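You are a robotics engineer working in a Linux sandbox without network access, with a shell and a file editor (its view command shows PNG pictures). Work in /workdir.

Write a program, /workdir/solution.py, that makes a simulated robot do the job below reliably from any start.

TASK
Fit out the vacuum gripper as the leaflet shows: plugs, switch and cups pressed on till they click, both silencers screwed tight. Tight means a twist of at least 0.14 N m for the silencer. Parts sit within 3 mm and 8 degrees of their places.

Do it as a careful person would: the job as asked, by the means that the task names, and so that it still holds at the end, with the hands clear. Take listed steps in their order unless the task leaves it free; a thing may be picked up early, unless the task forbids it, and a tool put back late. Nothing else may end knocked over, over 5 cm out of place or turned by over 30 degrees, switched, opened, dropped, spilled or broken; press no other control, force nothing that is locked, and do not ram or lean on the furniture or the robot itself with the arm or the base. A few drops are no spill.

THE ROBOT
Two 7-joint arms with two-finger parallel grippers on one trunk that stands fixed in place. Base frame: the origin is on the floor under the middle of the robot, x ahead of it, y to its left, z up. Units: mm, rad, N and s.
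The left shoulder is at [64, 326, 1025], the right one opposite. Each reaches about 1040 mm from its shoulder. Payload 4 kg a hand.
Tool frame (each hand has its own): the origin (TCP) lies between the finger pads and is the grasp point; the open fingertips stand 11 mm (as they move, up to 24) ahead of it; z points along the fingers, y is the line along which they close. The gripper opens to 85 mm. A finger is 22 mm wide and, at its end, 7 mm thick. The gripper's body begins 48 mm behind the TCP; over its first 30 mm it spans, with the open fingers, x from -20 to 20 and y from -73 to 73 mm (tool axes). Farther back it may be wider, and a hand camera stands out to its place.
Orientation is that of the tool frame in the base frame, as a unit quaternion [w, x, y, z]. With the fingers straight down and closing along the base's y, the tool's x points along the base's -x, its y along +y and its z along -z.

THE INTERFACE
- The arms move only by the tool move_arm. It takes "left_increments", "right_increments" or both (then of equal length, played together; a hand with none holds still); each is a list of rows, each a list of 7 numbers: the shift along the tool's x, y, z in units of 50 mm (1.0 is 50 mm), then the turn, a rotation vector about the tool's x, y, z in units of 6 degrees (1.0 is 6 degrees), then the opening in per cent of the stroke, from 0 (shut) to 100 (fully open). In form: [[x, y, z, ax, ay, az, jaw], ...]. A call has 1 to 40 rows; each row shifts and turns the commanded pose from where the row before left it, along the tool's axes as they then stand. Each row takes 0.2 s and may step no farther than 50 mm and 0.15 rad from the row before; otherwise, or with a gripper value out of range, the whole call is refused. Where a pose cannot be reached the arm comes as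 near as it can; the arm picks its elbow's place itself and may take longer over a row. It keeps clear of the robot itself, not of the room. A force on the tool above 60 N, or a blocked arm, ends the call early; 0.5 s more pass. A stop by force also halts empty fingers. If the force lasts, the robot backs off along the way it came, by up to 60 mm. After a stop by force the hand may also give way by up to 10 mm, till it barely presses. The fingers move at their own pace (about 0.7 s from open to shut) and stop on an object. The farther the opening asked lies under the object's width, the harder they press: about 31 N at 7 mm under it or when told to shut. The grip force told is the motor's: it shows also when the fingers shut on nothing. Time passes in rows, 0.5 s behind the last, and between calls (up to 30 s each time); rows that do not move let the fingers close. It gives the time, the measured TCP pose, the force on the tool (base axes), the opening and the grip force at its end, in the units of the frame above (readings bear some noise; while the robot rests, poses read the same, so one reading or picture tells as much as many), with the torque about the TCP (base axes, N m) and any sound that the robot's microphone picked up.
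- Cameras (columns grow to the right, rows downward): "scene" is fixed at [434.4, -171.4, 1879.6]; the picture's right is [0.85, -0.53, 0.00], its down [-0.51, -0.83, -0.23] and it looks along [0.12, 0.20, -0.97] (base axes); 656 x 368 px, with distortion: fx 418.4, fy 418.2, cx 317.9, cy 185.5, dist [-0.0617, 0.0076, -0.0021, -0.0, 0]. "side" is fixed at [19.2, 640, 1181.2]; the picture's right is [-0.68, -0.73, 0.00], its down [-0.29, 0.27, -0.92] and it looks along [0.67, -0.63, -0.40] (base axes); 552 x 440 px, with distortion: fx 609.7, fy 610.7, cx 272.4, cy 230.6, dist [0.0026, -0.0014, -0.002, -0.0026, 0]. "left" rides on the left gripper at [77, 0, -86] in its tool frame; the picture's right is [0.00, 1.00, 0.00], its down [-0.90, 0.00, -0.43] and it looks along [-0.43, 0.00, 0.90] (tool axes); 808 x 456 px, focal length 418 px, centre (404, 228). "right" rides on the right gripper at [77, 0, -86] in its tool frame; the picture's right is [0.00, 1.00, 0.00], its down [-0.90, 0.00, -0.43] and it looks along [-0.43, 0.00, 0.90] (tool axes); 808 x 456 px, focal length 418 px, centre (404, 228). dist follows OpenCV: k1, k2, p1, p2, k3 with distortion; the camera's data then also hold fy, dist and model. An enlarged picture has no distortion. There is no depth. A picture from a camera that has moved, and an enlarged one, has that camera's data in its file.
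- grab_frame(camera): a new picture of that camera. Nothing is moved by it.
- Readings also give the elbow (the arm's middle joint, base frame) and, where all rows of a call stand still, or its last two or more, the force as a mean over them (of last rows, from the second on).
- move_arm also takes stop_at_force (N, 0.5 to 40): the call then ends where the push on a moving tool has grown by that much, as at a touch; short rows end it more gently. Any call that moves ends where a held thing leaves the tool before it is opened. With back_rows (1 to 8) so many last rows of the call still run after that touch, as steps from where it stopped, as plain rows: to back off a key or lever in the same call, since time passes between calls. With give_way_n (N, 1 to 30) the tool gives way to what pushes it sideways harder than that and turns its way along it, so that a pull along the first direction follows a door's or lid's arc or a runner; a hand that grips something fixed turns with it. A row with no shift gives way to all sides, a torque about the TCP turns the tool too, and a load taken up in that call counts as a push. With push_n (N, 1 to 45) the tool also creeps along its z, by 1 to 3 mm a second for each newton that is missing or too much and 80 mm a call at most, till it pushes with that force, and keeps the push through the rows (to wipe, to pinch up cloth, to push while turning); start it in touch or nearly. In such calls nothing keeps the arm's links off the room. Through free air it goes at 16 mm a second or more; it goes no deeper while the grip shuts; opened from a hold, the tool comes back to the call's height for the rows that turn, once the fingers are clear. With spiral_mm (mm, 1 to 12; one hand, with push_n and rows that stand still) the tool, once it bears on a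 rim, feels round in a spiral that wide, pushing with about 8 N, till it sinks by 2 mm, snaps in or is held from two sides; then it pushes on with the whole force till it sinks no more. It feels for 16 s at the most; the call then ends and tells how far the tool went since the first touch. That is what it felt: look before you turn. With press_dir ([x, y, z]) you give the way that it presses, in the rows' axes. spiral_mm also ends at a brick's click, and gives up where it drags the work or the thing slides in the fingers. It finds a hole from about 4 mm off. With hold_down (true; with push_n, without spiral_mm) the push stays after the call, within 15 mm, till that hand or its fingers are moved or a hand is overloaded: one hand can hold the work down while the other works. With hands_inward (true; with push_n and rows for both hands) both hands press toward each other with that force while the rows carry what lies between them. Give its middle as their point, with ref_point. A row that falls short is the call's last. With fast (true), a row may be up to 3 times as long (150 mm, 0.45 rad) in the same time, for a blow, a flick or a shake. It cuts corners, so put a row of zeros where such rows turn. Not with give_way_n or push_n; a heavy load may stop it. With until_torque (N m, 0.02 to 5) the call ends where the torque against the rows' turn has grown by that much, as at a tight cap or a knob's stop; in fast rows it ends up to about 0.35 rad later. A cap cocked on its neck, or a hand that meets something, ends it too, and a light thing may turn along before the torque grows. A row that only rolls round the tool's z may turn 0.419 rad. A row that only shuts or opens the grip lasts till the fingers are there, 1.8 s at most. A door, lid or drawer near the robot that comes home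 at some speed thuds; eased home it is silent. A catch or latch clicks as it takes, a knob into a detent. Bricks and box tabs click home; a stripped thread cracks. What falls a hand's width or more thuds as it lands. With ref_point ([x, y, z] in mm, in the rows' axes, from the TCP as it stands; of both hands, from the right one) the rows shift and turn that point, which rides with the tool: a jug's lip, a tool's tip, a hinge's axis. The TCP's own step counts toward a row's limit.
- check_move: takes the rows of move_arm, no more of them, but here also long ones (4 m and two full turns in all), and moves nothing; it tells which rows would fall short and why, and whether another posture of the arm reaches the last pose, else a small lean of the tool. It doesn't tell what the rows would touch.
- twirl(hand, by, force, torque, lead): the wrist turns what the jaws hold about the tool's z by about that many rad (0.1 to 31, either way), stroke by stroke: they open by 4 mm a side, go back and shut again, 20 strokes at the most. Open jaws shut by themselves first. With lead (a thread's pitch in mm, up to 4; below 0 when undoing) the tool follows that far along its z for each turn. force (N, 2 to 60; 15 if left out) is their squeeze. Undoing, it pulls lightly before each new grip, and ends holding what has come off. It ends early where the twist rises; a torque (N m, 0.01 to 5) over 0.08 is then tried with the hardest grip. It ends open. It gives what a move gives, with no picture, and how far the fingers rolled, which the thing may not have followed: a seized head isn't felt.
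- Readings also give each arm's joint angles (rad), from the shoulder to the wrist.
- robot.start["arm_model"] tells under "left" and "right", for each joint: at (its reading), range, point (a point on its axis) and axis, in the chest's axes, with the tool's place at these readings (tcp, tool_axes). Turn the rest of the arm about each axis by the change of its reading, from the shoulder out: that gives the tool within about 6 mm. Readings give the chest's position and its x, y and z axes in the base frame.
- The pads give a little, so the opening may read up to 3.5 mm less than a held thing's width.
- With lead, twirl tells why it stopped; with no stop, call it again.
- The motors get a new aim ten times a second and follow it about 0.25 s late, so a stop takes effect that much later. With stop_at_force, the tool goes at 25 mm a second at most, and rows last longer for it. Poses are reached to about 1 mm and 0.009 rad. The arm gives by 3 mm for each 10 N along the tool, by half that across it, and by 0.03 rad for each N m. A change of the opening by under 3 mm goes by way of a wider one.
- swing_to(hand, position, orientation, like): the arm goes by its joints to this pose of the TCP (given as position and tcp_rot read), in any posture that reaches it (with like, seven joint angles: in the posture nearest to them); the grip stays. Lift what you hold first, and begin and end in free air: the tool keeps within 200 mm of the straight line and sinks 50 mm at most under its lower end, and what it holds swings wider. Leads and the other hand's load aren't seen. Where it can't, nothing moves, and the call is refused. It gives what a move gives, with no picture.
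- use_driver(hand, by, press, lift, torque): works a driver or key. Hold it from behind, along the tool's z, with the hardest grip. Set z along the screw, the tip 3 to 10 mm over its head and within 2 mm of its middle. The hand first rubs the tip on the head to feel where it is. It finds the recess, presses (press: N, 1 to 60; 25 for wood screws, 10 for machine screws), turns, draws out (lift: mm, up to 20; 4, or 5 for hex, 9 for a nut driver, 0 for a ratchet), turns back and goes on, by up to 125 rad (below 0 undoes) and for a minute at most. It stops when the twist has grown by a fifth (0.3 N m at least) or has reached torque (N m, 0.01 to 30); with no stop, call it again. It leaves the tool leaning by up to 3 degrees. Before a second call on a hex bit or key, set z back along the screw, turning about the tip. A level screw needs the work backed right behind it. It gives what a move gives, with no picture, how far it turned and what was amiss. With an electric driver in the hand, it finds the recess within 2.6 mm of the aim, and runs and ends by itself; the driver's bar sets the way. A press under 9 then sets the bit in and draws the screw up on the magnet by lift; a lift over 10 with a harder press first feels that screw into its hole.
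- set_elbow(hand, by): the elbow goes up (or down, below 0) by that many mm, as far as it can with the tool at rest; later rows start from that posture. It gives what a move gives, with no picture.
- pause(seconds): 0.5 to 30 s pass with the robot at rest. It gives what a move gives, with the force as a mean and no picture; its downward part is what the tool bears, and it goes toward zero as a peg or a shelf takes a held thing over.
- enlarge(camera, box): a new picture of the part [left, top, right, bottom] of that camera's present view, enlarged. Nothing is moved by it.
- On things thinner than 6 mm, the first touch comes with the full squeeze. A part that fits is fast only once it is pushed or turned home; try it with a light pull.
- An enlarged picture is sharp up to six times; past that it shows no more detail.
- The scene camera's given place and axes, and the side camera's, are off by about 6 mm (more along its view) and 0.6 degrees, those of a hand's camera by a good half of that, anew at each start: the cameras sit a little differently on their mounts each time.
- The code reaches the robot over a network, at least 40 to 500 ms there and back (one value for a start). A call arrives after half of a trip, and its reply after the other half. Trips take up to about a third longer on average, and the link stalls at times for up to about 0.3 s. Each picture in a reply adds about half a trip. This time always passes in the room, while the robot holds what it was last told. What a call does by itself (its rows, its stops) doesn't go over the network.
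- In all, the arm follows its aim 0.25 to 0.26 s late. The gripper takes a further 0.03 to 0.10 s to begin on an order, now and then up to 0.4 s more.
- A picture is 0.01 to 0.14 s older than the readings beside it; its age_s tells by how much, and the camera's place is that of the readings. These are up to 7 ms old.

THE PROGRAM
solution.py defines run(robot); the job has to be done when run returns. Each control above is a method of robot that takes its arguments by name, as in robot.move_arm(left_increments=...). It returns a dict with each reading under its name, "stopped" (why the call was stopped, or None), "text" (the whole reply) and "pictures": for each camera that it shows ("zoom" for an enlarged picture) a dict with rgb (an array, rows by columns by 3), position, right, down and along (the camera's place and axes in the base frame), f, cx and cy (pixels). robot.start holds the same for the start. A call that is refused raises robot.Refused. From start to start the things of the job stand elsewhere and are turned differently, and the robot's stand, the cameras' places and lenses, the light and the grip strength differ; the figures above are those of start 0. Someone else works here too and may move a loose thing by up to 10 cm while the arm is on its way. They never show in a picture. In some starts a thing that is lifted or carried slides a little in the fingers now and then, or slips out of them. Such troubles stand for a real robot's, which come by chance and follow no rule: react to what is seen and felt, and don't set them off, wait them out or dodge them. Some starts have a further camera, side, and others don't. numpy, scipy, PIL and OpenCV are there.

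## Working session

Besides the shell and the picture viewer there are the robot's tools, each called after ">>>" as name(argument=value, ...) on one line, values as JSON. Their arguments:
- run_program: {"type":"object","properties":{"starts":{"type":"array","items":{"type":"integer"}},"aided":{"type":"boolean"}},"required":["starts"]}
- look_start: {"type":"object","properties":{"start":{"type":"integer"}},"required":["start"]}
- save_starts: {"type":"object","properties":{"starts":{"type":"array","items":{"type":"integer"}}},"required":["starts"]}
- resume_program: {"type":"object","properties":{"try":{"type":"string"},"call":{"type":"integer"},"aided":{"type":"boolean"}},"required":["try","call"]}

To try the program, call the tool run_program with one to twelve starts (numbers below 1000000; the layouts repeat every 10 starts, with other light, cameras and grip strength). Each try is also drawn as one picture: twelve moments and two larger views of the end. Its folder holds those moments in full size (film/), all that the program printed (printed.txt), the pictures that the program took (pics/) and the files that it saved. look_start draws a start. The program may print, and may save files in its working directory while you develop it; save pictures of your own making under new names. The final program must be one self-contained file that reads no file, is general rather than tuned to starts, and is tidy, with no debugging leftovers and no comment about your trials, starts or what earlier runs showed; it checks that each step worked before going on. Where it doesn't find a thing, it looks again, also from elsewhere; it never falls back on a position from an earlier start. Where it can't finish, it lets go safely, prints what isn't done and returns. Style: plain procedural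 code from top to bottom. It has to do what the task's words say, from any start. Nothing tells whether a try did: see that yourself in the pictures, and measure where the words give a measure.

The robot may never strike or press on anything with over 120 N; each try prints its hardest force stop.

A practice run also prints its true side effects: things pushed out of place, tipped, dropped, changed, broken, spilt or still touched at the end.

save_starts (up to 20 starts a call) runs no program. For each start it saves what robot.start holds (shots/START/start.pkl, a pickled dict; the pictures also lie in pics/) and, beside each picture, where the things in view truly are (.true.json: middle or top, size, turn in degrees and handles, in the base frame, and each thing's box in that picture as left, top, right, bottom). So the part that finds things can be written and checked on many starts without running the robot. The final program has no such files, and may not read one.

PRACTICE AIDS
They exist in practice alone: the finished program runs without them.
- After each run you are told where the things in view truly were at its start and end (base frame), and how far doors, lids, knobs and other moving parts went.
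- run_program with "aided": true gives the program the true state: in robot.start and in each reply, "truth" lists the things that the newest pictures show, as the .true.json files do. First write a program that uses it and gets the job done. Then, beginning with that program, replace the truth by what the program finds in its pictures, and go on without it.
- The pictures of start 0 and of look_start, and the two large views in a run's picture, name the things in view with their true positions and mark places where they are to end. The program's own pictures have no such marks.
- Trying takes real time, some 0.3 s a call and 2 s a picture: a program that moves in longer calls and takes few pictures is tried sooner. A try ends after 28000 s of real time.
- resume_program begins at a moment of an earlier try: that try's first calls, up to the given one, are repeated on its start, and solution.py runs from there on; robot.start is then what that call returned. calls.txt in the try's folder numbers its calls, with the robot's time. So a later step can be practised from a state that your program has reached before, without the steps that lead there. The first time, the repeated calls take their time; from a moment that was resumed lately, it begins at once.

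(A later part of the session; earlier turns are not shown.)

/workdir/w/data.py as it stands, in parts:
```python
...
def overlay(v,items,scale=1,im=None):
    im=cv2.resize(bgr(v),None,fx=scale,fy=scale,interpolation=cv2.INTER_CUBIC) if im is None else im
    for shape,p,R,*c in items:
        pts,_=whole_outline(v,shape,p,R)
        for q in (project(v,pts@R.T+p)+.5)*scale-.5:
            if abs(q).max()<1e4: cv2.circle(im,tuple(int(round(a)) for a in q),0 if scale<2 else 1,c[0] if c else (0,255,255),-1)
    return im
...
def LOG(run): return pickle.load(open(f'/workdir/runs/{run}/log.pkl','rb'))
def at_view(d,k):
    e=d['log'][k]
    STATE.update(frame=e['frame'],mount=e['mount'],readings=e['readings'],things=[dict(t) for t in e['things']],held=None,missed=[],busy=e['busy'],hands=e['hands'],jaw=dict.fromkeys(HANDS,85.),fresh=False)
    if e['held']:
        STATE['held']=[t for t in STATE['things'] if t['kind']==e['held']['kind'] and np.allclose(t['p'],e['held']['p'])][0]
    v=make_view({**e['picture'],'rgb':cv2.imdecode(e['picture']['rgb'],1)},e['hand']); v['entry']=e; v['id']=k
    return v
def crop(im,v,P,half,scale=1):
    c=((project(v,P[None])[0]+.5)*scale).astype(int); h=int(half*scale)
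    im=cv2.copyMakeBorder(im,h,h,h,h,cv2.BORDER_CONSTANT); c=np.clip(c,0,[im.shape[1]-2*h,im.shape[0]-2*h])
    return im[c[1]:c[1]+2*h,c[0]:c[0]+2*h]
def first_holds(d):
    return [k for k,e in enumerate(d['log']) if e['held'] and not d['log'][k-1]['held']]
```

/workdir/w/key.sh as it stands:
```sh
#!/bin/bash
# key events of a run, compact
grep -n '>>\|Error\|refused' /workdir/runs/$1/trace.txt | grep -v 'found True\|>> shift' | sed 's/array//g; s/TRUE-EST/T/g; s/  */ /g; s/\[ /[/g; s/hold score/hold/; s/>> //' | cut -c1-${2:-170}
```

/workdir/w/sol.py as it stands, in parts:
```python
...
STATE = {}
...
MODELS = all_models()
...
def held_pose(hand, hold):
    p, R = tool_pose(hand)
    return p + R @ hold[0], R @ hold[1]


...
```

```bash
cd /workdir; for r in 100 103 109; do echo ==== $r; cat runs/019_start$r/printed.txt | tail -3; bash w/key.sh 019_start$r 165; done | head -330
```

```text
==== 100
<run_path>.Capped: time cap

cpu 265 calls 932 views 111 t 2621 {'PLAN call': 22, 'STAGE': 4, 'FORGET': 1, 'FAILED': 2, '>> things': 3, 'home False': 1}
48:things 14 views; missing {} lea[-79 211]:0.97 lef[-235 -39]:0.90 rig[243 -39]:0.77 plu[206 207]:0.87 cup[227 -166]:0.87 cup[-238 -140]:0.83 car[-109 -139]:0.82 cu
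49:PLAN call 49 plug [50. -50. 2.] ('plug', ([206., 207., -50.]), 'right', (0, 30), ([-14.5, 0. , 40.6]), 'c5.0', 'seat')
64:hold 0.80 before T [0.1 0.1 -0.1] tilt 0 d [-0. 0.5 -0. ] turn [0. -0. 0.] T [-0.4 0.1 -0.1] tilt 0
69:home True depth 12 off [-0.1 0.1 0. ] ['snap']
75:rise 0.0 score 0.83 T [-0.9 -0.2 -0.3] tilt 0
77:PLAN call 73 plug [-45. -2. 2.] ('plug', ([454., -151., -50.]), 'right', (0, -38), ([12.9, 0. , 35. ]), 'c5.8', 'STAGE [20. -160. -50.]')
94:hold 0.72 before T [-1.1 -0.9 -0.1] tilt 0 d [-0.2 -0.3 0.1] turn [0. 0. 0.] T [-1.4 -0.7 -0.1] tilt 0
99:PLAN call 94 plug [-45. -2. 2.] ('plug', ([20., -161., -50.]), 'right', (0, 10), ([-3.6, 0. , 43.1]), 'c2.0', 'seat')
113:hold 0.62 before T [-0.2 0.2 -0.7] tilt 1 d [-0.9 0.3 0. ] turn [0. -1.7 0. ] T [-0.7 0.3 -0.6] tilt 1
140:home False depth 12 off [0. -0.5 -0.4] []
151:rise 0.5 score 0.81 T [-0.8 -0. -0.3] tilt 0
153:PLAN call 144 switch [-12. -46. 0.] ('switch', ([308., 8., -36.]), 'right', (1, -90), ([23. , 0. , 13.4]), 'c1.2', 'STAGE [11. -144. -36.]')
168:hold 0.47 before d [0.2 0.3 0. ] turn [0. 0. 0.] 
173:PLAN call 163 switch [-12. -46. 0.] ('switch', ([10., -144., -36.]), 'right', (1, -38), ([12.6, 0. , 34.6]), 'c4.9', 'STAGE [120. -160. -50.]')
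188:hold 0.49 before d [3.9 0. -1.2] turn [-0. 9.1 0. ] 
193:hold 0.71 before d [-4.3 -0.1 2.1] turn [-0. -10.4 -0. ] 
198:hold 0.55 before d [-0.5 -0.2 0.3] turn [0. -0. -0.] 
203:PLAN call 192 switch [-12. -46. 0.] ('switch', ([120., -160., -50.]), 'right', (0, 0), ([0. , 0. , 38.9]), 'c0.8', 'seat')
219:hold 0.43 before d [0.3 0.1 -0. ] turn [0. -0. 0.] 
228:home True depth 12 off [-0.5 -0.7 0.9] ['snap']
237:rise 2.0 score 0.68 
239:PLAN call 224 pin [-104. 0. 0.] ('pin', ([-43., -127., -50.]), 'left', (0, 10), ([-5. , 0. , 47.1]), 'c2.1', 'seat')
255:hold 0.45 before T [0.2 -0.9 0.7] tilt 0 d [-0.3 0.1 -0.1] turn [0. -0. 0.] T [0.2 -0.6 0.7] tilt 0
269:home True depth 16 off [0.2 0.3 -0.5] []
278:rise -1.5 score 0.52 T [0.1 -0.9 0.6] tilt 0
280:PLAN call 261 pin [104. 0. 0.] ('pin', ([-219., 127., -50.]), 'left', (0, 20), ([-9.9, 0. , 47.7]), 'c2.5', 'seat')
296:hold 0.56 before T [0. -1. -0.] tilt 0 d [0.3 0.2 0.1] turn [0. -0. 0.] T [-0.3 -1.2 -0. ] tilt 0
316:home True depth 16 off [0.1 0.3 0.2] []
325:rise 0.5 score 0.62 T [-0.9 -0.8 0.6] tilt 0
327:PLAN call 304 cartridge [-45. 48. 0.] ('cartridge', ([-109., -139., -50.]), 'left', (0, 20), ([-16.7, 0. , 55.2]), 'c2.7', 'seat')
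344:hold 0.26 before T [-0.4 -0.9 1.2] tilt 0 d [0. 0. 0.] turn [0. 0. 0.] T [-0.4 -0.9 1.2] tilt 0
361:home True depth 26 off [0.3 0.2 -0.3] []
370:rise -2.0 score 0.76 T [-0.9 -0.8 0.6] tilt 0
372:PLAN call 345 cartridge [15. 48. 0.] ('cartridge', ([-303., -132., -50.]), 'left', (0, 20), ([-16.7, 0. , 55.2]), 'c3.0', 'seat')
385:FORGET cartridge
387:PICK FAILED
401:things 6 views; missing {} lea[-79 211]:0.97 lef[-235 -39]:0.90 rig[243 -39]:0.77 cup[-238 -141]:0.89 cup[381 -23]:0.85 cup[226 -166]:0.78 cup[-343 -187]:0.57 ca
402:PLAN call 377 cartridge [15. 48. 0.] ('cartridge', ([-295., -222., -44.]), 'right', (0, 38), ([-14.8, 0. , 49.6]), 'c5.9', 'STAGE [0. -140. -50.]')
419:hold 0.69 before T [0.6 0.4 0.5] tilt 1 d [-0.2 0.3 -0.1] turn [0. 0. 0.] T [0.2 0.4 0.5] tilt 1
424:PLAN call 398 cartridge [15. 48. 0.] ('cartridge', ([1., -140., -50.]), 'right', (0, 20), ([-16.7, 0. , 55.2]), 'c2.5', 'seat')
439:hold 0.14 before T [-0.4 -0. -0.1] tilt 2 d [0. 0. 0.] turn [0. 0. 0.] T [-0.4 -0. -0.1] tilt 2
455:home True depth 26 off [-0.5 0.5 -0.2] []
464:rise -1.0 score 0.67 T [-0.7 -0.1 -0.3] tilt 0
466:PLAN call 436 silencer [-45. 48. 18.5] ('silencer', ([83., -117., -50.]), 'right', (0, 20), ([-12. , 0. , 44.7]), 'c1.2', 'seat')
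480:hold 0.65 before T [0.1 0.2 -0.5] tilt 0 d [-0.1 0.2 -0. ] turn [0. 0. 0.] T [-0.1 0.2 -0.5] tilt 0
496:home True depth 7.5 off [-0.6 -0.5 0.6] []
504:rise 0.0 score 0.83 T [-0.7 -0. 0.2] tilt 0
506:STROKES call 472 ('right', (0, 30), ([-17.5, 0. , 42.1]), (1.5707963267948966))
605:rise -2.5 score 0.80 T [-0.7 -0. -4.8] tilt 0
607:SCREWED True [-45. 48. 14.]
608:PLAN call 553 silencer [15. 48. 18.5] ('silencer', ([-164., -155., -50.]), 'right', (0, 20), ([-12. , 0. , 44.7]), 'c1.1', 'seat')
626:hold 0.70 before T [-0.5 -0.4 -0.2] tilt 0 d [0.1 0.2 0. ] turn [0. 0. 0.] T [-0.7 -0.6 -0.2] tilt 0
639:home True depth 7.5 off [-0.5 -0.2 0.3] []
647:rise 0.5 score 0.80 T [-0.7 -0.1 0.2] tilt 0
649:STROKES call 590 ('right', (0, 20), ([-12. , 0. , 41.7]), (1.5707963267948966))
751:rise -4.0 score 0.78 T [-0.7 -0.1 -4.8] tilt 0
753:SCREWED True [15. 48. 14.]
754:PLAN call 675 sleeve [-100. 52. 0.] ('sleeve', ([-333., -32., -50.]), 'left', (0, 10), ([0.4, 0. , 32.9]), 'c2.0', 'seat')
771:hold 0.62 before T [-0.4 -1.1 0.8] tilt 0 d [1. 0. -0.8] turn [0. 2.8 0. ] T [-0.5 -1.2 -0.2] tilt 0
776:PLAN call 696 sleeve [-100. 52. 0.] ('sleeve', ([40., -160., -50.]), 'left', (0, 10), ([0.4, 0. , 32.9]), 'c1.3', 'seat')
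791:hold 0.56 before T [0.1 -0.5 1. ] tilt 0 d [1. -0.1 0.1] turn [0. 4. 0.] T [0.1 -0.5 1. ] tilt 0
796:hold 0.61 before T [-0.4 -0.7 1.3] tilt 4 d [-0.2 0. -0. ] turn [0. 0. 0.] T [-0.3 -0.5 1.3] tilt 4
801:PLAN call 720 sleeve [-100. 52. 0.] ('sleeve', ([-120., -160., -50.]), 'left', (0, 10), ([0.4, 0. , 32.9]), 'c1.3', 'seat')
813:PICK FAILED
827:things 6 views; missing {} lea[-79 211]:0.97 lef[-235 -39]:0.90 rig[243 -39]:0.77 cup[-237 -141]:0.88 cup[381 -23]:0.84 cup[226 -166]:0.79 cup[-343 -187]:0.60 sl
828:PLAN call 750 sleeve [-100. 52. 0.] ('sleeve', ([-120., -160., -50.]), 'left', (0, 10), ([0.4, 0. , 32.9]), 'c2.0', 'seat')
845:hold 0.61 before T [-0.9 -0.6 0.8] tilt 1 d [1. 0. -1.4] turn [0. 2.5 0. ] T [-1. -0.7 -0.7] tilt 1
850:PLAN call 771 sleeve [-100. 52. 0.] ('sleeve', ([40., -160., -50.]), 'left', (0, 10), ([0.4, 0. , 32.9]), 'c1.3', 'seat')
865:hold 0.59 before T [0.1 -1.3 1.4] tilt 0 d [1.2 0.1 -1.2] turn [0. 3. 0.] T [-0. -1.4 -0. ] tilt 0
892:home True depth 42 off [0.4 0.9 1.4] []
900:rise 0.0 score 0.53 T [-0.9 -0.8 0.6] tilt 0
902:PLAN call 819 sleeve [100. 52. 0.] ('sleeve', ([138., -113., -50.]), 'right', (0, 10), ([-3.6, 0. , 32.9]), 'c1.3', 'seat')
918:hold 0.59 before T [0.4 -0.5 -0.7] tilt 0 d [1. 0.4 -0.9] turn [0. 2.8 0. ] T [0.1 -0.7 -1.8] tilt 0
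946:home True depth 42 off [-0.4 -0.2 1.4] []
955:rise 1.5 score 0.73 T [-0.7 -1.2 -0.3] tilt 0
957:PLAN call 870 sleeve [-100. -52. 0.] ('sleeve', ([-45., -204., -50.]), 'right', (0, 10), ([-3.6, 0. , 32.9]), 'c0.7', 'seat')
972:hold 0.61 before T [0.4 -0.4 0.2] tilt 0 d [0.5 0.2 -1.8] turn [0. 0.5 0. ] T [0.3 -0.5 -1.7] tilt 0
983:home True depth 42 off [-0.4 0.2 1.7] []
992:rise -1.0 score 0.72 T [0.1 0. -0.3] tilt 0
994:PLAN call 903 sleeve [100. -52. 0.] ('sleeve', ([-363., -90., -50.]), 'left', (0, 20), ([-7.2, 0. , 32. ]), 'c2.3', 'seat')
1012:hold 0.53 before T [0.2 0.2 0.6] tilt 0 d [0.8 0.1 1.7] turn [0. 4.2 0. ] T [0. -0. 1.9] tilt 0
1017:hold 0.51 before T [0.2 -0. 2.4] tilt 4 d [-0.1 0. -0. ] turn [0. 0. 0.] T [0.2 0. 2.4] tilt 4
==== 103
<run_path>.Capped: time cap

cpu 276 calls 954 views 98 t 2616 {'PLAN call': 15, '>> things': 2, 'spiral_mm': 1, 'home False': 8}
48:things 14 views; missing {} lea[-17 167]:0.99 lef[-235 -39]:0.90 rig[234 -40]:0.74 cup[-128 -131]:0.86 cup[117 -152]:0.83 cup[320 101]:0.81 cup[235 -166]:0.81 car
67:things 21 views; missing {} lea[-17 167]:0.99 lef[-235 -39]:0.90 rig[234 -40]:0.74 cup[320 100]:0.92 cup[-128 -131]:0.87 cup[235 -166]:0.86 cup[117 -152]:0.82 swi
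68:PLAN call 72 plug [50. -50. 2.] ('plug', ([377., -57., -50.]), 'right', (0, 0), ([0. , 0. , 41.4]), 'c1.5', 'seat')
84:hold 0.57 before T [-0.4 0.7 0.3] tilt 0 d [-0.1 -0.1 -0. ] turn [0. 0. 0.] T [-0.3 0.8 0.3] tilt 0
92:home True depth 12 off [0.5 0.2 -0.1] ['snap']
97:rise 0.5 score 0.80 T [0.2 1. 0.3] tilt 0
99:PLAN call 99 plug [-45. -2. 2.] ('plug', ([331., -150., -50.]), 'right', (0, -20), ([7.2, 0. , 42.2]), 'c4.6', 'seat')
114:hold 0.66 before T [-0.5 -1.2 0.5] tilt 0 d [1.1 -0.1 -0.4] turn [0. -0. 0.] T [0.3 -0.3 0.5] tilt 0
120:home True depth 12 off [0.2 -0.1 0.9] ['snap']
127:rise 0.0 score 0.92 T [0.1 0.9 0.3] tilt 0
129:PLAN call 125 switch [-12. -46. 0.] ('switch', ([190., 46., -50.]), 'right', (2, 10), ([-4.7, 0. , 38.5]), 'c1.2', 'seat')
143:hold 0.49 before d [-0.3 0.1 -0.1] turn [-0. -0. 0.] 
161:home True depth 12 off [0.8 0.9 1.3] ['snap']
168:rise 2.0 score 0.63 
170:PLAN call 162 pin [-104. 0. 0.] ('pin', ([-18., -162., -50.]), 'right', (0, 10), ([-5. , 0. , 47.1]), 'c1.4', 'seat')
185:hold 0.45 before T [-0.7 0.9 -3.6] tilt 1 d [-0.6 -0.3 4. ] turn [0. 0.1 0. ] T [-0.4 1. 0.5] tilt 1
190:hold 0.39 before T [0.1 1.6 0.4] tilt 0 d [0.4 -0.2 0.1] turn [0. -0. 0.] T [0.4 1.3 0.4] tilt 0
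206:home True depth 16 off [0.3 0.2 -0.3] []
215:rise 0.0 score 0.54 T [0.1 0.9 0.3] tilt 0
217:PLAN call 205 pin [104. 0. 0.] ('pin', ([-358., -79., -50.]), 'right', (0, 30), ([-18.5, 0. , 43.6]), 'c3.2', 'seat')
232:hold 0.42 before T [0.3 0.6 0.1] tilt 1 d [-13. -0.2 20.7] turn [0. -1.6 0. ] T [0.4 0.8 24.5] tilt 1
237:hold 0.48 before T [0.3 -0.1 24.6] tilt 2 d [-11.8 -0.2 15.3] turn [0. -2.1 0. ] T [0.3 1.1 43.8] tilt 2
242:hold 0.50 before T [0.6 -1. 43.9] tilt 4 d [0.1 -0. 0.1] turn [0. 0. 0.] T [0.6 -1.1 43.9] tilt 4
253:home True depth 16 off [-0.3 -0.7 -8.7] []
258:rise -3.5 score 0.55 T [81.1 40.1 -66.7] tilt 90
260:PLAN call 244 cartridge [-45. 48. 0.] ('cartridge', ([-183., -118., -50.]), 'right', (0, 20), ([-16.7, 0. , 55.2]), 'c2.6', 'seat')
278:hold 0.57 before T [-0.3 0.4 0.6] tilt 0 d [-0.7 -0.5 -0.2] turn [0. -0. 0.] T [-0. 1.2 0.6] tilt 0
294:home True depth 26 off [-0.1 0.2 -0.1] []
303:rise 1.5 score 0.76 T [0.1 0.9 0.3] tilt 0
305:PLAN call 285 cartridge [15. 48. 0.] ('cartridge', ([-106., -183., -50.]), 'right', (0, 10), ([-6.4, 0. , 56.9]), 'c1.8', 'seat')
323:hold 0.46 before T [-0.4 1.2 0.4] tilt 1 d [-0.5 -0.3 -0.1] turn [0. -0. 0.] T [-0.3 1.8 0.4] tilt 1
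334:home True depth 26 off [-0.1 0.3 -0.2] []
343:rise -2.0 score 0.73 T [0.1 1. 0.3] tilt 0
345:PLAN call 321 silencer [-45. 48. 18.5] ('silencer', ([-295., -175., -50.]), 'right', (0, 20), ([-12. , 0. , 44.7]), 'c1.1', 'seat')
360:hold 0.62 before T [0.2 0.3 -1.9] tilt 3 d [-3.5 -0.1 0.7] turn [0. -5.6 0. ] T [0. 1.3 0. ] tilt 3
365:hold 0.60 before T [-0.4 1.4 0.1] tilt 2 d [-0.3 -0.2 -0.1] turn [0. -0. 0.] T [-0.3 1.8 0.1] tilt 2
371:home False depth 7.5 off [-1.6 0.9 16.1] []
376:hold 0.48 {'height_known': True} before T [-0.2 2.1 8.1] tilt 3 d [-2.1 -0. -1. ] turn [0. 0. 0.] T [-0.7 4.4 8.1] tilt 3
395:home True depth 7.5 off [0.9 -3.3 -7.9] []
403:rise 3.5 score 0.66 T [0.1 0.9 0.8] tilt 0
405:PLAN call 375 silencer [-45. 48. 18.5] ('silencer', ([-45., 48., 22.]), 'right', (0, 20), ([-12. , 0. , 44.7]), 'c1.1', 'seat')
419:hold 0.77 before T [0.2 -0.1 -3. ] tilt 1 d [-0.2 -0.5 1.3] turn [0. 0.5 0. ] T [0.8 -0.1 -1.7] tilt 1
431:home True depth 7.5 off [0. 0.8 2.4] []
440:rise 0.0 score 0.83 T [0.1 0.9 0.8] tilt 0
442:STROKES call 408 ('right', (0, 20), ([-12. , 0. , 41.7]), (1.5707963267948966))
540:rise -4.0 score 0.83 T [0.1 0.9 -4.2] tilt 0
542:SCREWED True [-45. 48. 14.]
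543:PLAN call 489 silencer [15. 48. 18.5] ('silencer', ([428., -148., -50.]), 'right', (0, -45), ([24.7, 0. , 39.5]), 'c4.8', 'seat')
559: !! swing_to refused it found no way there; nothing moved
564:hold 0.60 before T [2.3 -0.5 -0. ] tilt 0 d [0.4 0.1 -0.4] turn [0. 0. 0.] T [1.8 -0.2 -0. ] tilt 0
576:home True depth 7.5 off [-0.1 1. 0.2] []
585:rise 0.5 score 0.77 T [0.1 1. 0.8] tilt 0
587:STROKES call 528 ('right', (0, 20), ([-12. , 0. , 41.7]), (1.9198621771937625))
666:rise -3.5 score 0.80 T [0.1 1. -4.2] tilt 0
668:SCREWED True [15. 48. 14.]
669:PLAN call 593 sleeve [-100. 52. 0.] ('sleeve', ([-259., 87., -50.]), 'left', (0, 20), ([-7.2, 0. , 32. ]), 'c1.9', 'seat')
686:hold 0.63 before T [0.5 1.6 0. ] tilt 0 d [0.6 0.3 1.5] turn [0. 3.7 0. ] T [0.2 1.6 1.2] tilt 0
709:home False depth 42 off [-0.3 -0. 18.2] []
716:hold 0.56 {'height_known': True} before T [0.7 1.3 1.3] tilt 3 d [-0.3 0. -0.1] turn [0. 0. 0.] T [0.9 1.5 1.3] tilt 3
744:home True depth 42 off [-0.7 -0.6 -0.6] []
753:rise 1.0 score 0.75 T [-0.1 1.3 0.2] tilt 0
755:PLAN call 673 sleeve [100. 52. 0.] ('sleeve', ([47., -124., -50.]), 'right', (0, 10), ([-3.6, 0. , 32.9]), 'c1.4', 'seat')
771:hold 0.58 before T [-0.6 0.9 -0.3] tilt 0 d [1.1 -0.2 0.4] turn [0. 4. 0.] T [-0.4 0.8 -0.1] tilt 0
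785:home False depth 42 off [0.3 -0.3 19. ] []
791:hold 0.61 {'height_known': True} before T [-0.5 0.9 0.1] tilt 3 d [-0.3 -0.1 -0. ] turn [0. 0. 0.] T [-0.5 1.2 0.1] tilt 3
813:home True depth 42 off [0.5 -0.3 0.3] []
822:rise 1.0 score 0.77 T [0.1 1.1 0.3] tilt 0
824:PLAN call 736 sleeve [-100. -52. 0.] ('sleeve', ([-260., -126., -50.]), 'right', (0, 10), ([-3.6, 0. , 32.9]), 'c0.6', 'seat')
842:hold 0.71 before T [-0.9 1.2 0.7] tilt 0 d [1.1 -0.4 0.1] turn [0. 4. 0.] T [-0.5 1.4 0.6] tilt 0
872:home True depth 42 off [0.2 -0.1 0.2] []
881:rise 0.0 score 0.83 T [0.2 0.9 0.3] tilt 0
883:PLAN call 791 sleeve [100. -52. 0.] ('sleeve', ([178., -190., -50.]), 'right', (0, 0), ([0. , 0. , 30.3]), 'c0.1', 'seat')
898:hold 0.63 before T [0.2 0.7 0.1] tilt 0 d [1.2 -0.2 -0.3] turn [0. 5.1 0. ] T [0.3 0.9 -0.2] tilt 0
903:hold 0.59 before T [-0.5 0.7 -0.5] tilt 5 d [0.1 -0. -0. ] turn [0. -0. 0.] T [-0.5 0.6 -0.5] tilt 5
923:home False depth 42 off [-0.2 1.2 26.1] []
928:hold 0.60 {'height_known': True} before T [-0.2 1. -0.6] tilt 5 d [-0.4 -0.2 0. ] turn [0. -0. 0.] T [-0.1 1.5 -0.6] tilt 5
935:home False depth 42 off [-0.2 0.9 25.8] []
940:hold 0.60 {'height_known': True} before T [-0.1 1.5 -0. ] tilt 5 d [0.2 -0.2 -0. ] turn [0. -0. 0.] T [0.2 1.4 -0. ] tilt 5
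949:home False depth 42 off [0.1 0.9 23.8] []
955:hold 0.63 {'height_known': True} before T [0.3 0.7 -0.1] tilt 4 d [0.2 0.1 -0. ] turn [0. -0. 0.] T [0.2 0.5 -0.1] tilt 4
960:hold 0.67 before T [-0.2 1. 0.5] tilt 4 d [-0.1 0. 0. ] turn [0. 0. 0.] T [-0.3 1.1 0.5] tilt 4
965:PLAN call 866 sleeve [100. -52. 0.] ('sleeve', ([-20., -160., -50.]), 'right', (0, 0), ([0. , 0. , 30.3]), 'c0.1', 'seat')
982:hold 0.58 before T [0.2 0.4 -0.1] tilt 0 d [0.9 -0.3 -0.7] turn [0. 3.6 0. ] T [0.5 0.6 -0.8] tilt 0
997:home False depth 42 off [-0.2 0.4 17.8] []
1003:hold 0.58 {'height_known': True} before T [0.3 0.3 -0.1] tilt 3 d [-0.3 -0.1 0. ] turn [0. 0. 0.] T [0.3 0.6 -0.1] tilt 3
1025:home False depth 42 off [-0. 0.3 13.1] []
1032:hold 0.64 {'height_known': True} before T [0.6 1. -0.2] tilt 3 d [-0.2 0.1 0. ] turn [0. 0. 0.] T [0.4 1.2 -0.2] tilt 3
1052:home True depth 42 off [-0.3 0.1 0.7] []
==== 109
<run_path>.Capped: time cap

cpu 232 calls 880 views 131 t 2639 {'PLAN call': 19, 'STAGE': 2, 'FORGET': 1, 'FAILED': 2, '>> things': 7, 'spiral_mm': 1, 'home False': 6}
33:things 10 views; missing {} lea[53 181]:0.92 lef[-235 -39]:0.85 rig[234 -40]:0.77 cup[-79 -188]:0.91 cup[17 -143]:0.91 cup[-306 -168]:0.90 cup[93 -134]:0.89 plu[1
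34:PLAN call 35 plug [50. -50. 2.] ('plug', ([169., 56., -50.]), 'right', (0, 0), ([0. , 0. , 41.4]), 'c1.4', 'seat')
41:found False plug [168.4 55.2 -50. ] score 0.00 sight 1.00 T [67.7 8. -7.1] tilt 90
43:PICK FAILED
56:things 7 views; missing {'silencer': 1} lea[53 181]:0.92 lef[-235 -39]:0.85 rig[234 -40]:0.77 cup[18 -143]:0.89 cup[93 -134]:0.89 cup[-306 -168]:0.85 plu[-140 -42
71:things 14 views; missing {} lea[53 181]:0.92 lef[-235 -39]:0.85 rig[234 -40]:0.77 cup[18 -143]:0.90 cup[93 -134]:0.89 cup[-306 -168]:0.88 plu[-140 -42]:0.82 car[-
72:PLAN call 82 plug [50. -50. 2.] ('plug', ([-140., -42., -50.]), 'right', (0, 0), ([-4. , 0. , 41.4]), 'c1.7', 'seat')
86:hold 0.62 before T [0.8 -0.5 -0.3] tilt 1 d [-0.8 -0.2 -0. ] turn [0. 0. 0.] T [0.9 0.3 -0.3] tilt 1
100:home True depth 12 off [0.5 0.3 -0. ] ['snap']
109:rise 0.5 score 0.88 T [0.8 0.1 -0.1] tilt 0
111:PLAN call 117 plug [-45. -2. 2.] ('plug', ([221., 62., -42.]), 'right', (0, -45), ([10.8, 0. , 37.3]), 'c7.3', 'STAGE [-220. -160. -50.]')
122:PICK FAILED
135:things 6 views; missing {'silencer': 1} lea[53 181]:0.92 lef[-235 -39]:0.85 rig[234 -40]:0.77 cup[93 -134]:0.91 cup[18 -143]:0.89 cup[-306 -168]:0.87 car[-376 51
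150:things 13 views; missing {} lea[53 181]:0.92 lef[-235 -39]:0.85 rig[234 -40]:0.77 cup[93 -134]:0.91 cup[18 -143]:0.90 cup[-306 -168]:0.87 cup[-79 -188]:0.81 car[
151:PLAN call 166 plug [-45. -2. 2.] ('plug', ([221., 62., -42.]), 'right', (0, -45), ([10.8, 0. , 37.3]), 'c7.3', 'STAGE [-220. -160. -50.]')
168:hold 0.76 before T [-0.1 0.5 0.4] tilt 3 d [-1.3 -0.6 -0.2] turn [0. -1.9 0. ] T [0.5 0.5 -0.7] tilt 3
173:PLAN call 187 plug [-45. -2. 2.] ('plug', ([-219., -160., -50.]), 'right', (0, 0), ([0. , 0. , 41.4]), 'c1.3', 'seat')
188:hold 0.51 before T [0.2 -0.5 -0.4] tilt 0 d [-0.2 -0.3 -0. ] turn [0. -0. 0.] T [0.4 -0.2 -0.4] tilt 0
193:home True depth 12 off [0.1 0.4 0.4] ['snap']
200:rise 0.5 score 0.86 T [1.1 0.2 -0.1] tilt 0
202:PLAN call 212 switch [-12. -46. 0.] ('switch', ([349., -116., -50.]), 'right', (2, -20), ([9.2, 0. , 37.2]), 'c2.3', 'seat')
217:hold 0.54 before d [14.9 -0. 3.2] turn [0. 31.8 0. ] 
222:hold 0.54 before d [-0.8 -0. -0.7] turn [0. 0. -0.] 
249:home False depth 12 off [-5.4 -0. 1.4] []
256:hold 0.04 {'height_known': True} before d [0. 0. 0.] turn [0. 0. 0.] 
274:home False depth 12 off [-5.9 0.7 12.6] []
281:hold 0.00 {'height_known': True} before d [0. 0. 0.] turn [0. 0. 0.] 
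294:home False depth 12 off [-0.7 0.1 16.7] []
301:hold 0.09 {'height_known': True} before d [0. 0. 0.] turn [0. 0. 0.] 
306:hold 0.39 before d [3.4 0.1 4.1] turn [-0. -2.2 0. ] 
311:hold 0.47 before d [1. 0.1 -0.5] turn [0. 1.7 0. ] 
316:PLAN call 319 switch [-12. -46. 0.] ('switch', ([-220., -160., -50.]), 'right', (2, 0), ([0. , 0. , 38.9]), 'c0.7', 'seat')
332:hold 0.49 before d [-0.4 -0. 0. ] turn [0. 0. 0.] 
340:home True depth 12 off [0.8 0.3 1.1] ['snap']
345:rise 1.5 score 0.72 
347:PLAN call 346 pin [-104. 0. 0.] ('pin', ([-112., -120., -50.]), 'right', (0, 0), ([0. , 0. , 44.5]), 'c1.1', 'seat')
361:hold 0.50 before T [0.3 0.2 0.3] tilt 0 d [-0.2 -0.5 -0. ] turn [0. -0. 0.] T [0.6 0.7 0.3] tilt 0
373:home True depth 16 off [-0.1 0.1 -0. ] []
382:rise 0.0 score 0.60 T [0.7 -0.3 -0.1] tilt 0
384:PLAN call 379 pin [104. 0. 0.] ('pin', ([-152., -115., -50.]), 'right', (0, 0), ([0. , 0. , 44.5]), 'c1.0', 'seat')
400:hold 0.49 before T [-0.1 0.5 -0.5] tilt 1 d [-0.6 -0.4 -0. ] turn [0. 0. 0.] T [0.2 1.1 -0.5] tilt 1
408:home True depth 16 off [0.3 0.1 -0.3] []
415:rise -0.5 score 0.47 T [-0.1 0.3 -0.1] tilt 0
417:PLAN call 408 cartridge [-45. 48. 0.] ('cartridge', ([-254., 66., -50.]), 'right', (0, 10), ([-6.4, 0. , 56.9]), 'c1.8', 'seat')
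432:hold 0.67 before T [0.1 -0.1 1. ] tilt 1 d [-0.5 -0.6 -0.1] turn [0. -0. 0.] T [0.4 0.6 1. ] tilt 1
447:home True depth 26 off [0.3 0.2 -0.6] []
456:rise -0.5 score 0.80 T [1.1 -0.3 -0.1] tilt 0
458:PLAN call 445 cartridge [15. 48. 0.] ('cartridge', ([-376., 51., -50.]), 'right', (0, 20), ([-16.7, 0. , 55.2]), 'c2.6', 'seat')
473:hold 0.59 before T [0.6 -0.2 -0. ] tilt 2 d [-2.4 -0.2 -4. ] turn [0. -5. 0.] T [0.4 1.2 -2.8] tilt 2
478:hold 0.60 before T [-0.6 1.7 -2.8] tilt 5 d [0.3 -0. 0.2] turn [0. -0. 0.] T [-0.4 1.4 -2.8] tilt 5
483:PLAN call 469 cartridge [15. 48. 0.] ('cartridge', ([200., 100., -50.]), 'right', (0, 0), ([0. , 0. , 55.5]), 'c1.0', 'seat')
498:hold 0.61 before T [0.3 0.8 0.4] tilt 0 d [0. -0.4 0. ] turn [0. 0. 0.] T [0.7 0.9 0.4] tilt 0
513:home True depth 26 off [0.4 -0.3 -0.2] []
520:rise -1.0 score 0.69 T [0.5 1.1 -0.1] tilt 0
522:PLAN call 504 silencer [-45. 48. 18.5] ('silencer', ([210., -136., -50.]), 'right', (0, 0), ([0. , 0. , 43.8]), 'c0.0', 'seat')
538:hold 0.75 before T [-0.2 -0.2 -0.3] tilt 0 d [0.1 -0.3 -0. ] turn [0. 0. 0.] T [0.1 -0.2 -0.3] tilt 0
549:home True depth 7.5 off [0.2 0.4 0.4] []
556:rise 0.0 score 0.85 T [0.4 0.4 0.4] tilt 0
558:STROKES call 536 ('right', (0, 0), ([0. , 0. , 43.8]), (3.665191429188092))
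620:rise -4.5 score 0.80 T [0.4 0.4 -4.6] tilt 0
622:SCREWED True [-45. 48. 14.]
623:PLAN call 583 silencer [15. 48. 18.5] ('silencer', ([-369., -212., -50.]), 'right', (0, 0), ([0. , 0. , 43.8]), 'c0.3', 'seat')
641:hold 0.76 before T [0. -1. 0.3] tilt 0 d [-0.8 -0.3 -0. ] turn [0. 0. 0.] T [0.1 -0.2 0.3] tilt 0
651:home True depth 7.5 off [0.4 0.4 0.5] []
658:rise 0.0 score 0.85 T [0.5 -0.3 0.4] tilt 0
660:STROKES call 616 ('right', (0, 0), ([0. , 0. , 43.8]), (3.665191429188092))
729:rise -4.5 score 0.85 T [0.5 -0.3 -4.6] tilt 0
731:SCREWED True [15. 48. 14.]
732:PLAN call 668 sleeve [-100. 52. 0.] ('sleeve', ([-12., 121., -50.]), 'right', (0, 0), ([0. , 0. , 30.3]), 'c0.2', 'seat')
746:hold 0.38 before T [-0.2 -0.4 -0.5] tilt 0 d [0.7 -0.2 -0. ] turn [0. -0. 0.] T [0.5 -0.7 -0.5] tilt 0
757:home True depth 42 off [-0.5 0.8 0.1] []
765:rise 0.5 score 0.77 T [0.2 0.7 -0.1] tilt 0
767:PLAN call 699 sleeve [100. 52. 0.] ('sleeve', ([110., -193., -50.]), 'right', (0, 0), ([0. , 0. , 30.3]), 'c0.1', 'seat')
781:hold 0.52 before T [-0.2 0.1 0.2] tilt 0 d [0.4 -0.2 -0.8] turn [0. 1.9 0. ] T [-0. 0.2 -0.6] tilt 0
794:home True depth 42 off [0.3 -0.2 0.8] []
801:rise 0.5 score 0.78 T [0.3 -0. -0.1] tilt 0
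803:PLAN call 731 sleeve [-100. -52. 0.] ('sleeve', ([-373., -107., -50.]), 'right', (0, 0), ([0. , 0. , 30.3]), 'c0.6', 'seat')
820:hold 0.55 before T [-0.5 -0.2 0.4] tilt 0 d [1.5 -0.5 -0.2] turn [0. 6.3 0. ] T [-0.1 0.2 0.3] tilt 0
825:hold 0.60 before T [0. 0.4 0.1] tilt 6 d [-0.2 -0.4 0. ] turn [0. -0. 0.] T [0.3 0.8 0.1] tilt 6
837:home False depth 42 off [-0.4 0.8 28.7] []
844:hold -0.02 {'height_known': True} before T [0.8 0.7 -12.8] tilt 6 d [0. 0. 0.] turn [0. 0. 0.] T [0.8 0.7 -12.8] tilt 6
850:home False depth 42 off [0.5 -2. 56.4] []
856:hold 0.53 {'height_known': True} before T [0.4 1.2 1. ] tilt 6 d [-1.3 0.2 0.1] turn [0. 0. 0.] T [-0.4 2.2 1. ] tilt 6
866:home False depth 42 off [0.2 -0.7 27.2] []
870:hold -0.03 {'height_known': True} before T [0.3 1.8 -14.3] tilt 6 d [0. 0. 0.] turn [0. 0. 0.] T [0.3 1.8 -14.3] tilt 6
876:FORGET sleeve
889:things 6 views; missing {} lea[53 181]:0.92 lef[-235 -39]:0.85 rig[234 -40]:0.77 cup[93 -134]:0.89 cup[18 -143]:0.88 cup[-306 -168]:0.87 sle[365 86]:0.91 sle[199
904:things 13 views; missing {} lea[53 181]:0.92 lef[-235 -39]:0.85 rig[234 -40]:0.77 cup[17 -143]:0.89 cup[93 -134]:0.89 cup[-306 -168]:0.88 cup[-79 -188]:0.72 sle[
905:PLAN call 836 sleeve [-100. -52. 0.] ('sleeve', ([198., 100., -50.]), 'right', (0, 0), ([0. , 0. , 30.3]), 'c0.1', 'seat')
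920:hold 0.36 before T [-0. 0.1 -0.1] tilt 0 d [0.2 -0.3 -0. ] turn [0. -0. 0.] T [0.3 0.1 -0.1] tilt 0
932:home True depth 42 off [-0.5 0.7 -0. ] []
940:rise 1.0 score 0.80 T [0.2 0. -0.1] tilt 0
942:PLAN call 869 sleeve [100. -52. 0.] ('sleeve', ([365., 86., -50.]), 'right', (0, 0), ([0. , 0. , 30.3]), 'c0.1', 'seat')
```

```bash
cd /workdir; cat w/h1.py; cat w/mont.py; cat > w/h7.py <<'E'
from data import *
ims=[]
for run in sys.argv[2:]:
    d=LOG('019_start'+run)
    for k in first_holds(d):
        e=d['log'][k]
        if e['held']['kind']!=sys.argv[1]: continue
        v=at_view(d,k); h=STATE['held']; hand=v['hand']
        p,R=held_pose(hand,h['hold'])
        im=overlay(v,[(MODELS[h['kind']]['shape'],p,R)],1)
        im=crop(im,v,p+R@MODELS[h['kind']]['middle'],130)
        cv2.putText(im,'%s/%d'%(run,k),(3,14),0,.5,(0,0,255))
        ims.append(cv2.resize(im,None,fx=1.3,fy=1.3))
n=5
while len(ims)%n: ims.append(np.zeros_like(ims[0]))
cv2.imwrite('/workdir/w/h7.png',np.vstack([np.hstack(ims[i:i+n]) for i in range(0,len(ims),n)]))
E
cd w; python3 h7.py pin 100 101 103 108 109
```

```text
from data import *
d=LOG('012_start7'); ims=[]; seen={}
for k in first_holds(d):
    v=at_view(d,k); h=STATE['held']
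    seen[h['kind']]=seen.get(h['kind'],0)+1
    if seen[h['kind']]>(2 if h['kind']=='pin' else 1): continue
    p,R=held_pose(v['hand'],h['hold'])
    im=overlay(v,[(MODELS[h['kind']]['shape'],p,R)],2)
    ims.append(crop(im,v,p+R@MODELS[h['kind']]['middle'],130,2)); print(k,h['kind'],v['f'])
cv2.imwrite('a.png',np.vstack([np.hstack(ims[:4]),np.hstack(ims[4:8])]))
import cv2, numpy as np, sys
def mont(ims, cols, out, scale=1.0):
    ims=[cv2.imread(i) if isinstance(i,str) else i for i in ims]
    if scale!=1: ims=[cv2.resize(i,None,fx=scale,fy=scale,interpolation=cv2.INTER_AREA if scale<1 else cv2.INTER_CUBIC) for i in ims]
    H=max(i.shape[0] for i in ims);W=max(i.shape[1] for i in ims)
    rows=-(-len(ims)//cols)
    o=np.zeros((rows*H,cols*W,3),np.uint8)
    for k,i in enumerate(ims): o[k//cols*H:k//cols*H+i.shape[0],k%cols*W:k%cols*W+i.shape[1]]=i
    cv2.imwrite(out,o)
if __name__=='__main__':
    mont(sys.argv[4:],int(sys.argv[2]),sys.argv[1],float(sys.argv[3]))
```

View /workdir/w/h7.png

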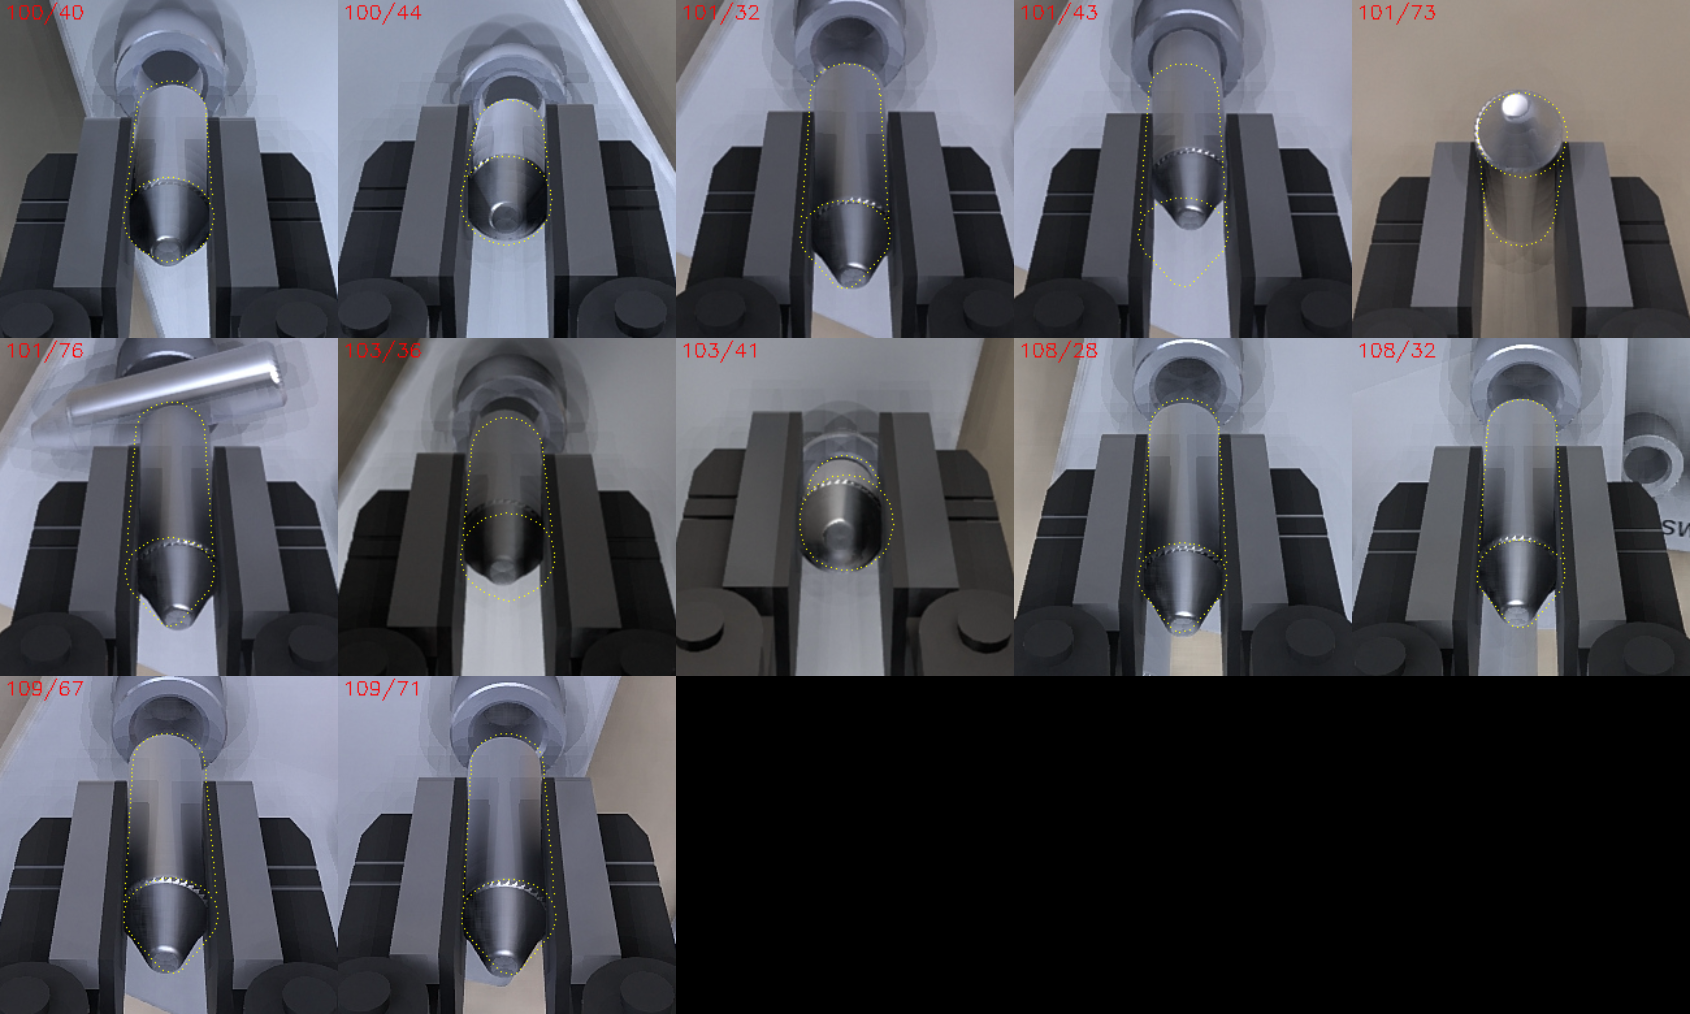

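```bash
cd /workdir; cat /sys/fs/cgroup/memory.events /sys/fs/cgroup/memory.max /sys/fs/cgroup/memory.peak 2>&1 | head; free -m; dmesg 2>&1 | tail -5; for r in 102 104 105 106 107 115; do echo == $r; ls runs/019_start$r; ls runs/019_start$r/pics | wc -l; cat runs/019_start$r/printed.txt 2>/dev/null | tail -5; done; du -sh runs; df -h /workdir | tail -1
```

```text
cat: /sys/fs/cgroup/memory.events: No such file or directory
cat: /sys/fs/cgroup/memory.max: No such file or directory
cat: /sys/fs/cgroup/memory.peak: No such file or directory
               total        used        free      shared  buff/cache   available
Mem:            3987         402        3460          13         372        3584
Swap:              0           0           0
bash: line 139: dmesg: command not found
== 102
calls.txt
film
film.png
pics
printed.txt
solution.py
36
== 104
pics
printed.txt
solution.py
28
== 105
pics
printed.txt
solution.py
28
== 106
pics
printed.txt
solution.py
38
== 107
pics
printed.txt
solution.py
30
== 115
pics
printed.txt
solution.py
28
1004M	runs
/dev/vda        252G  2.7G   79G   4% /
```

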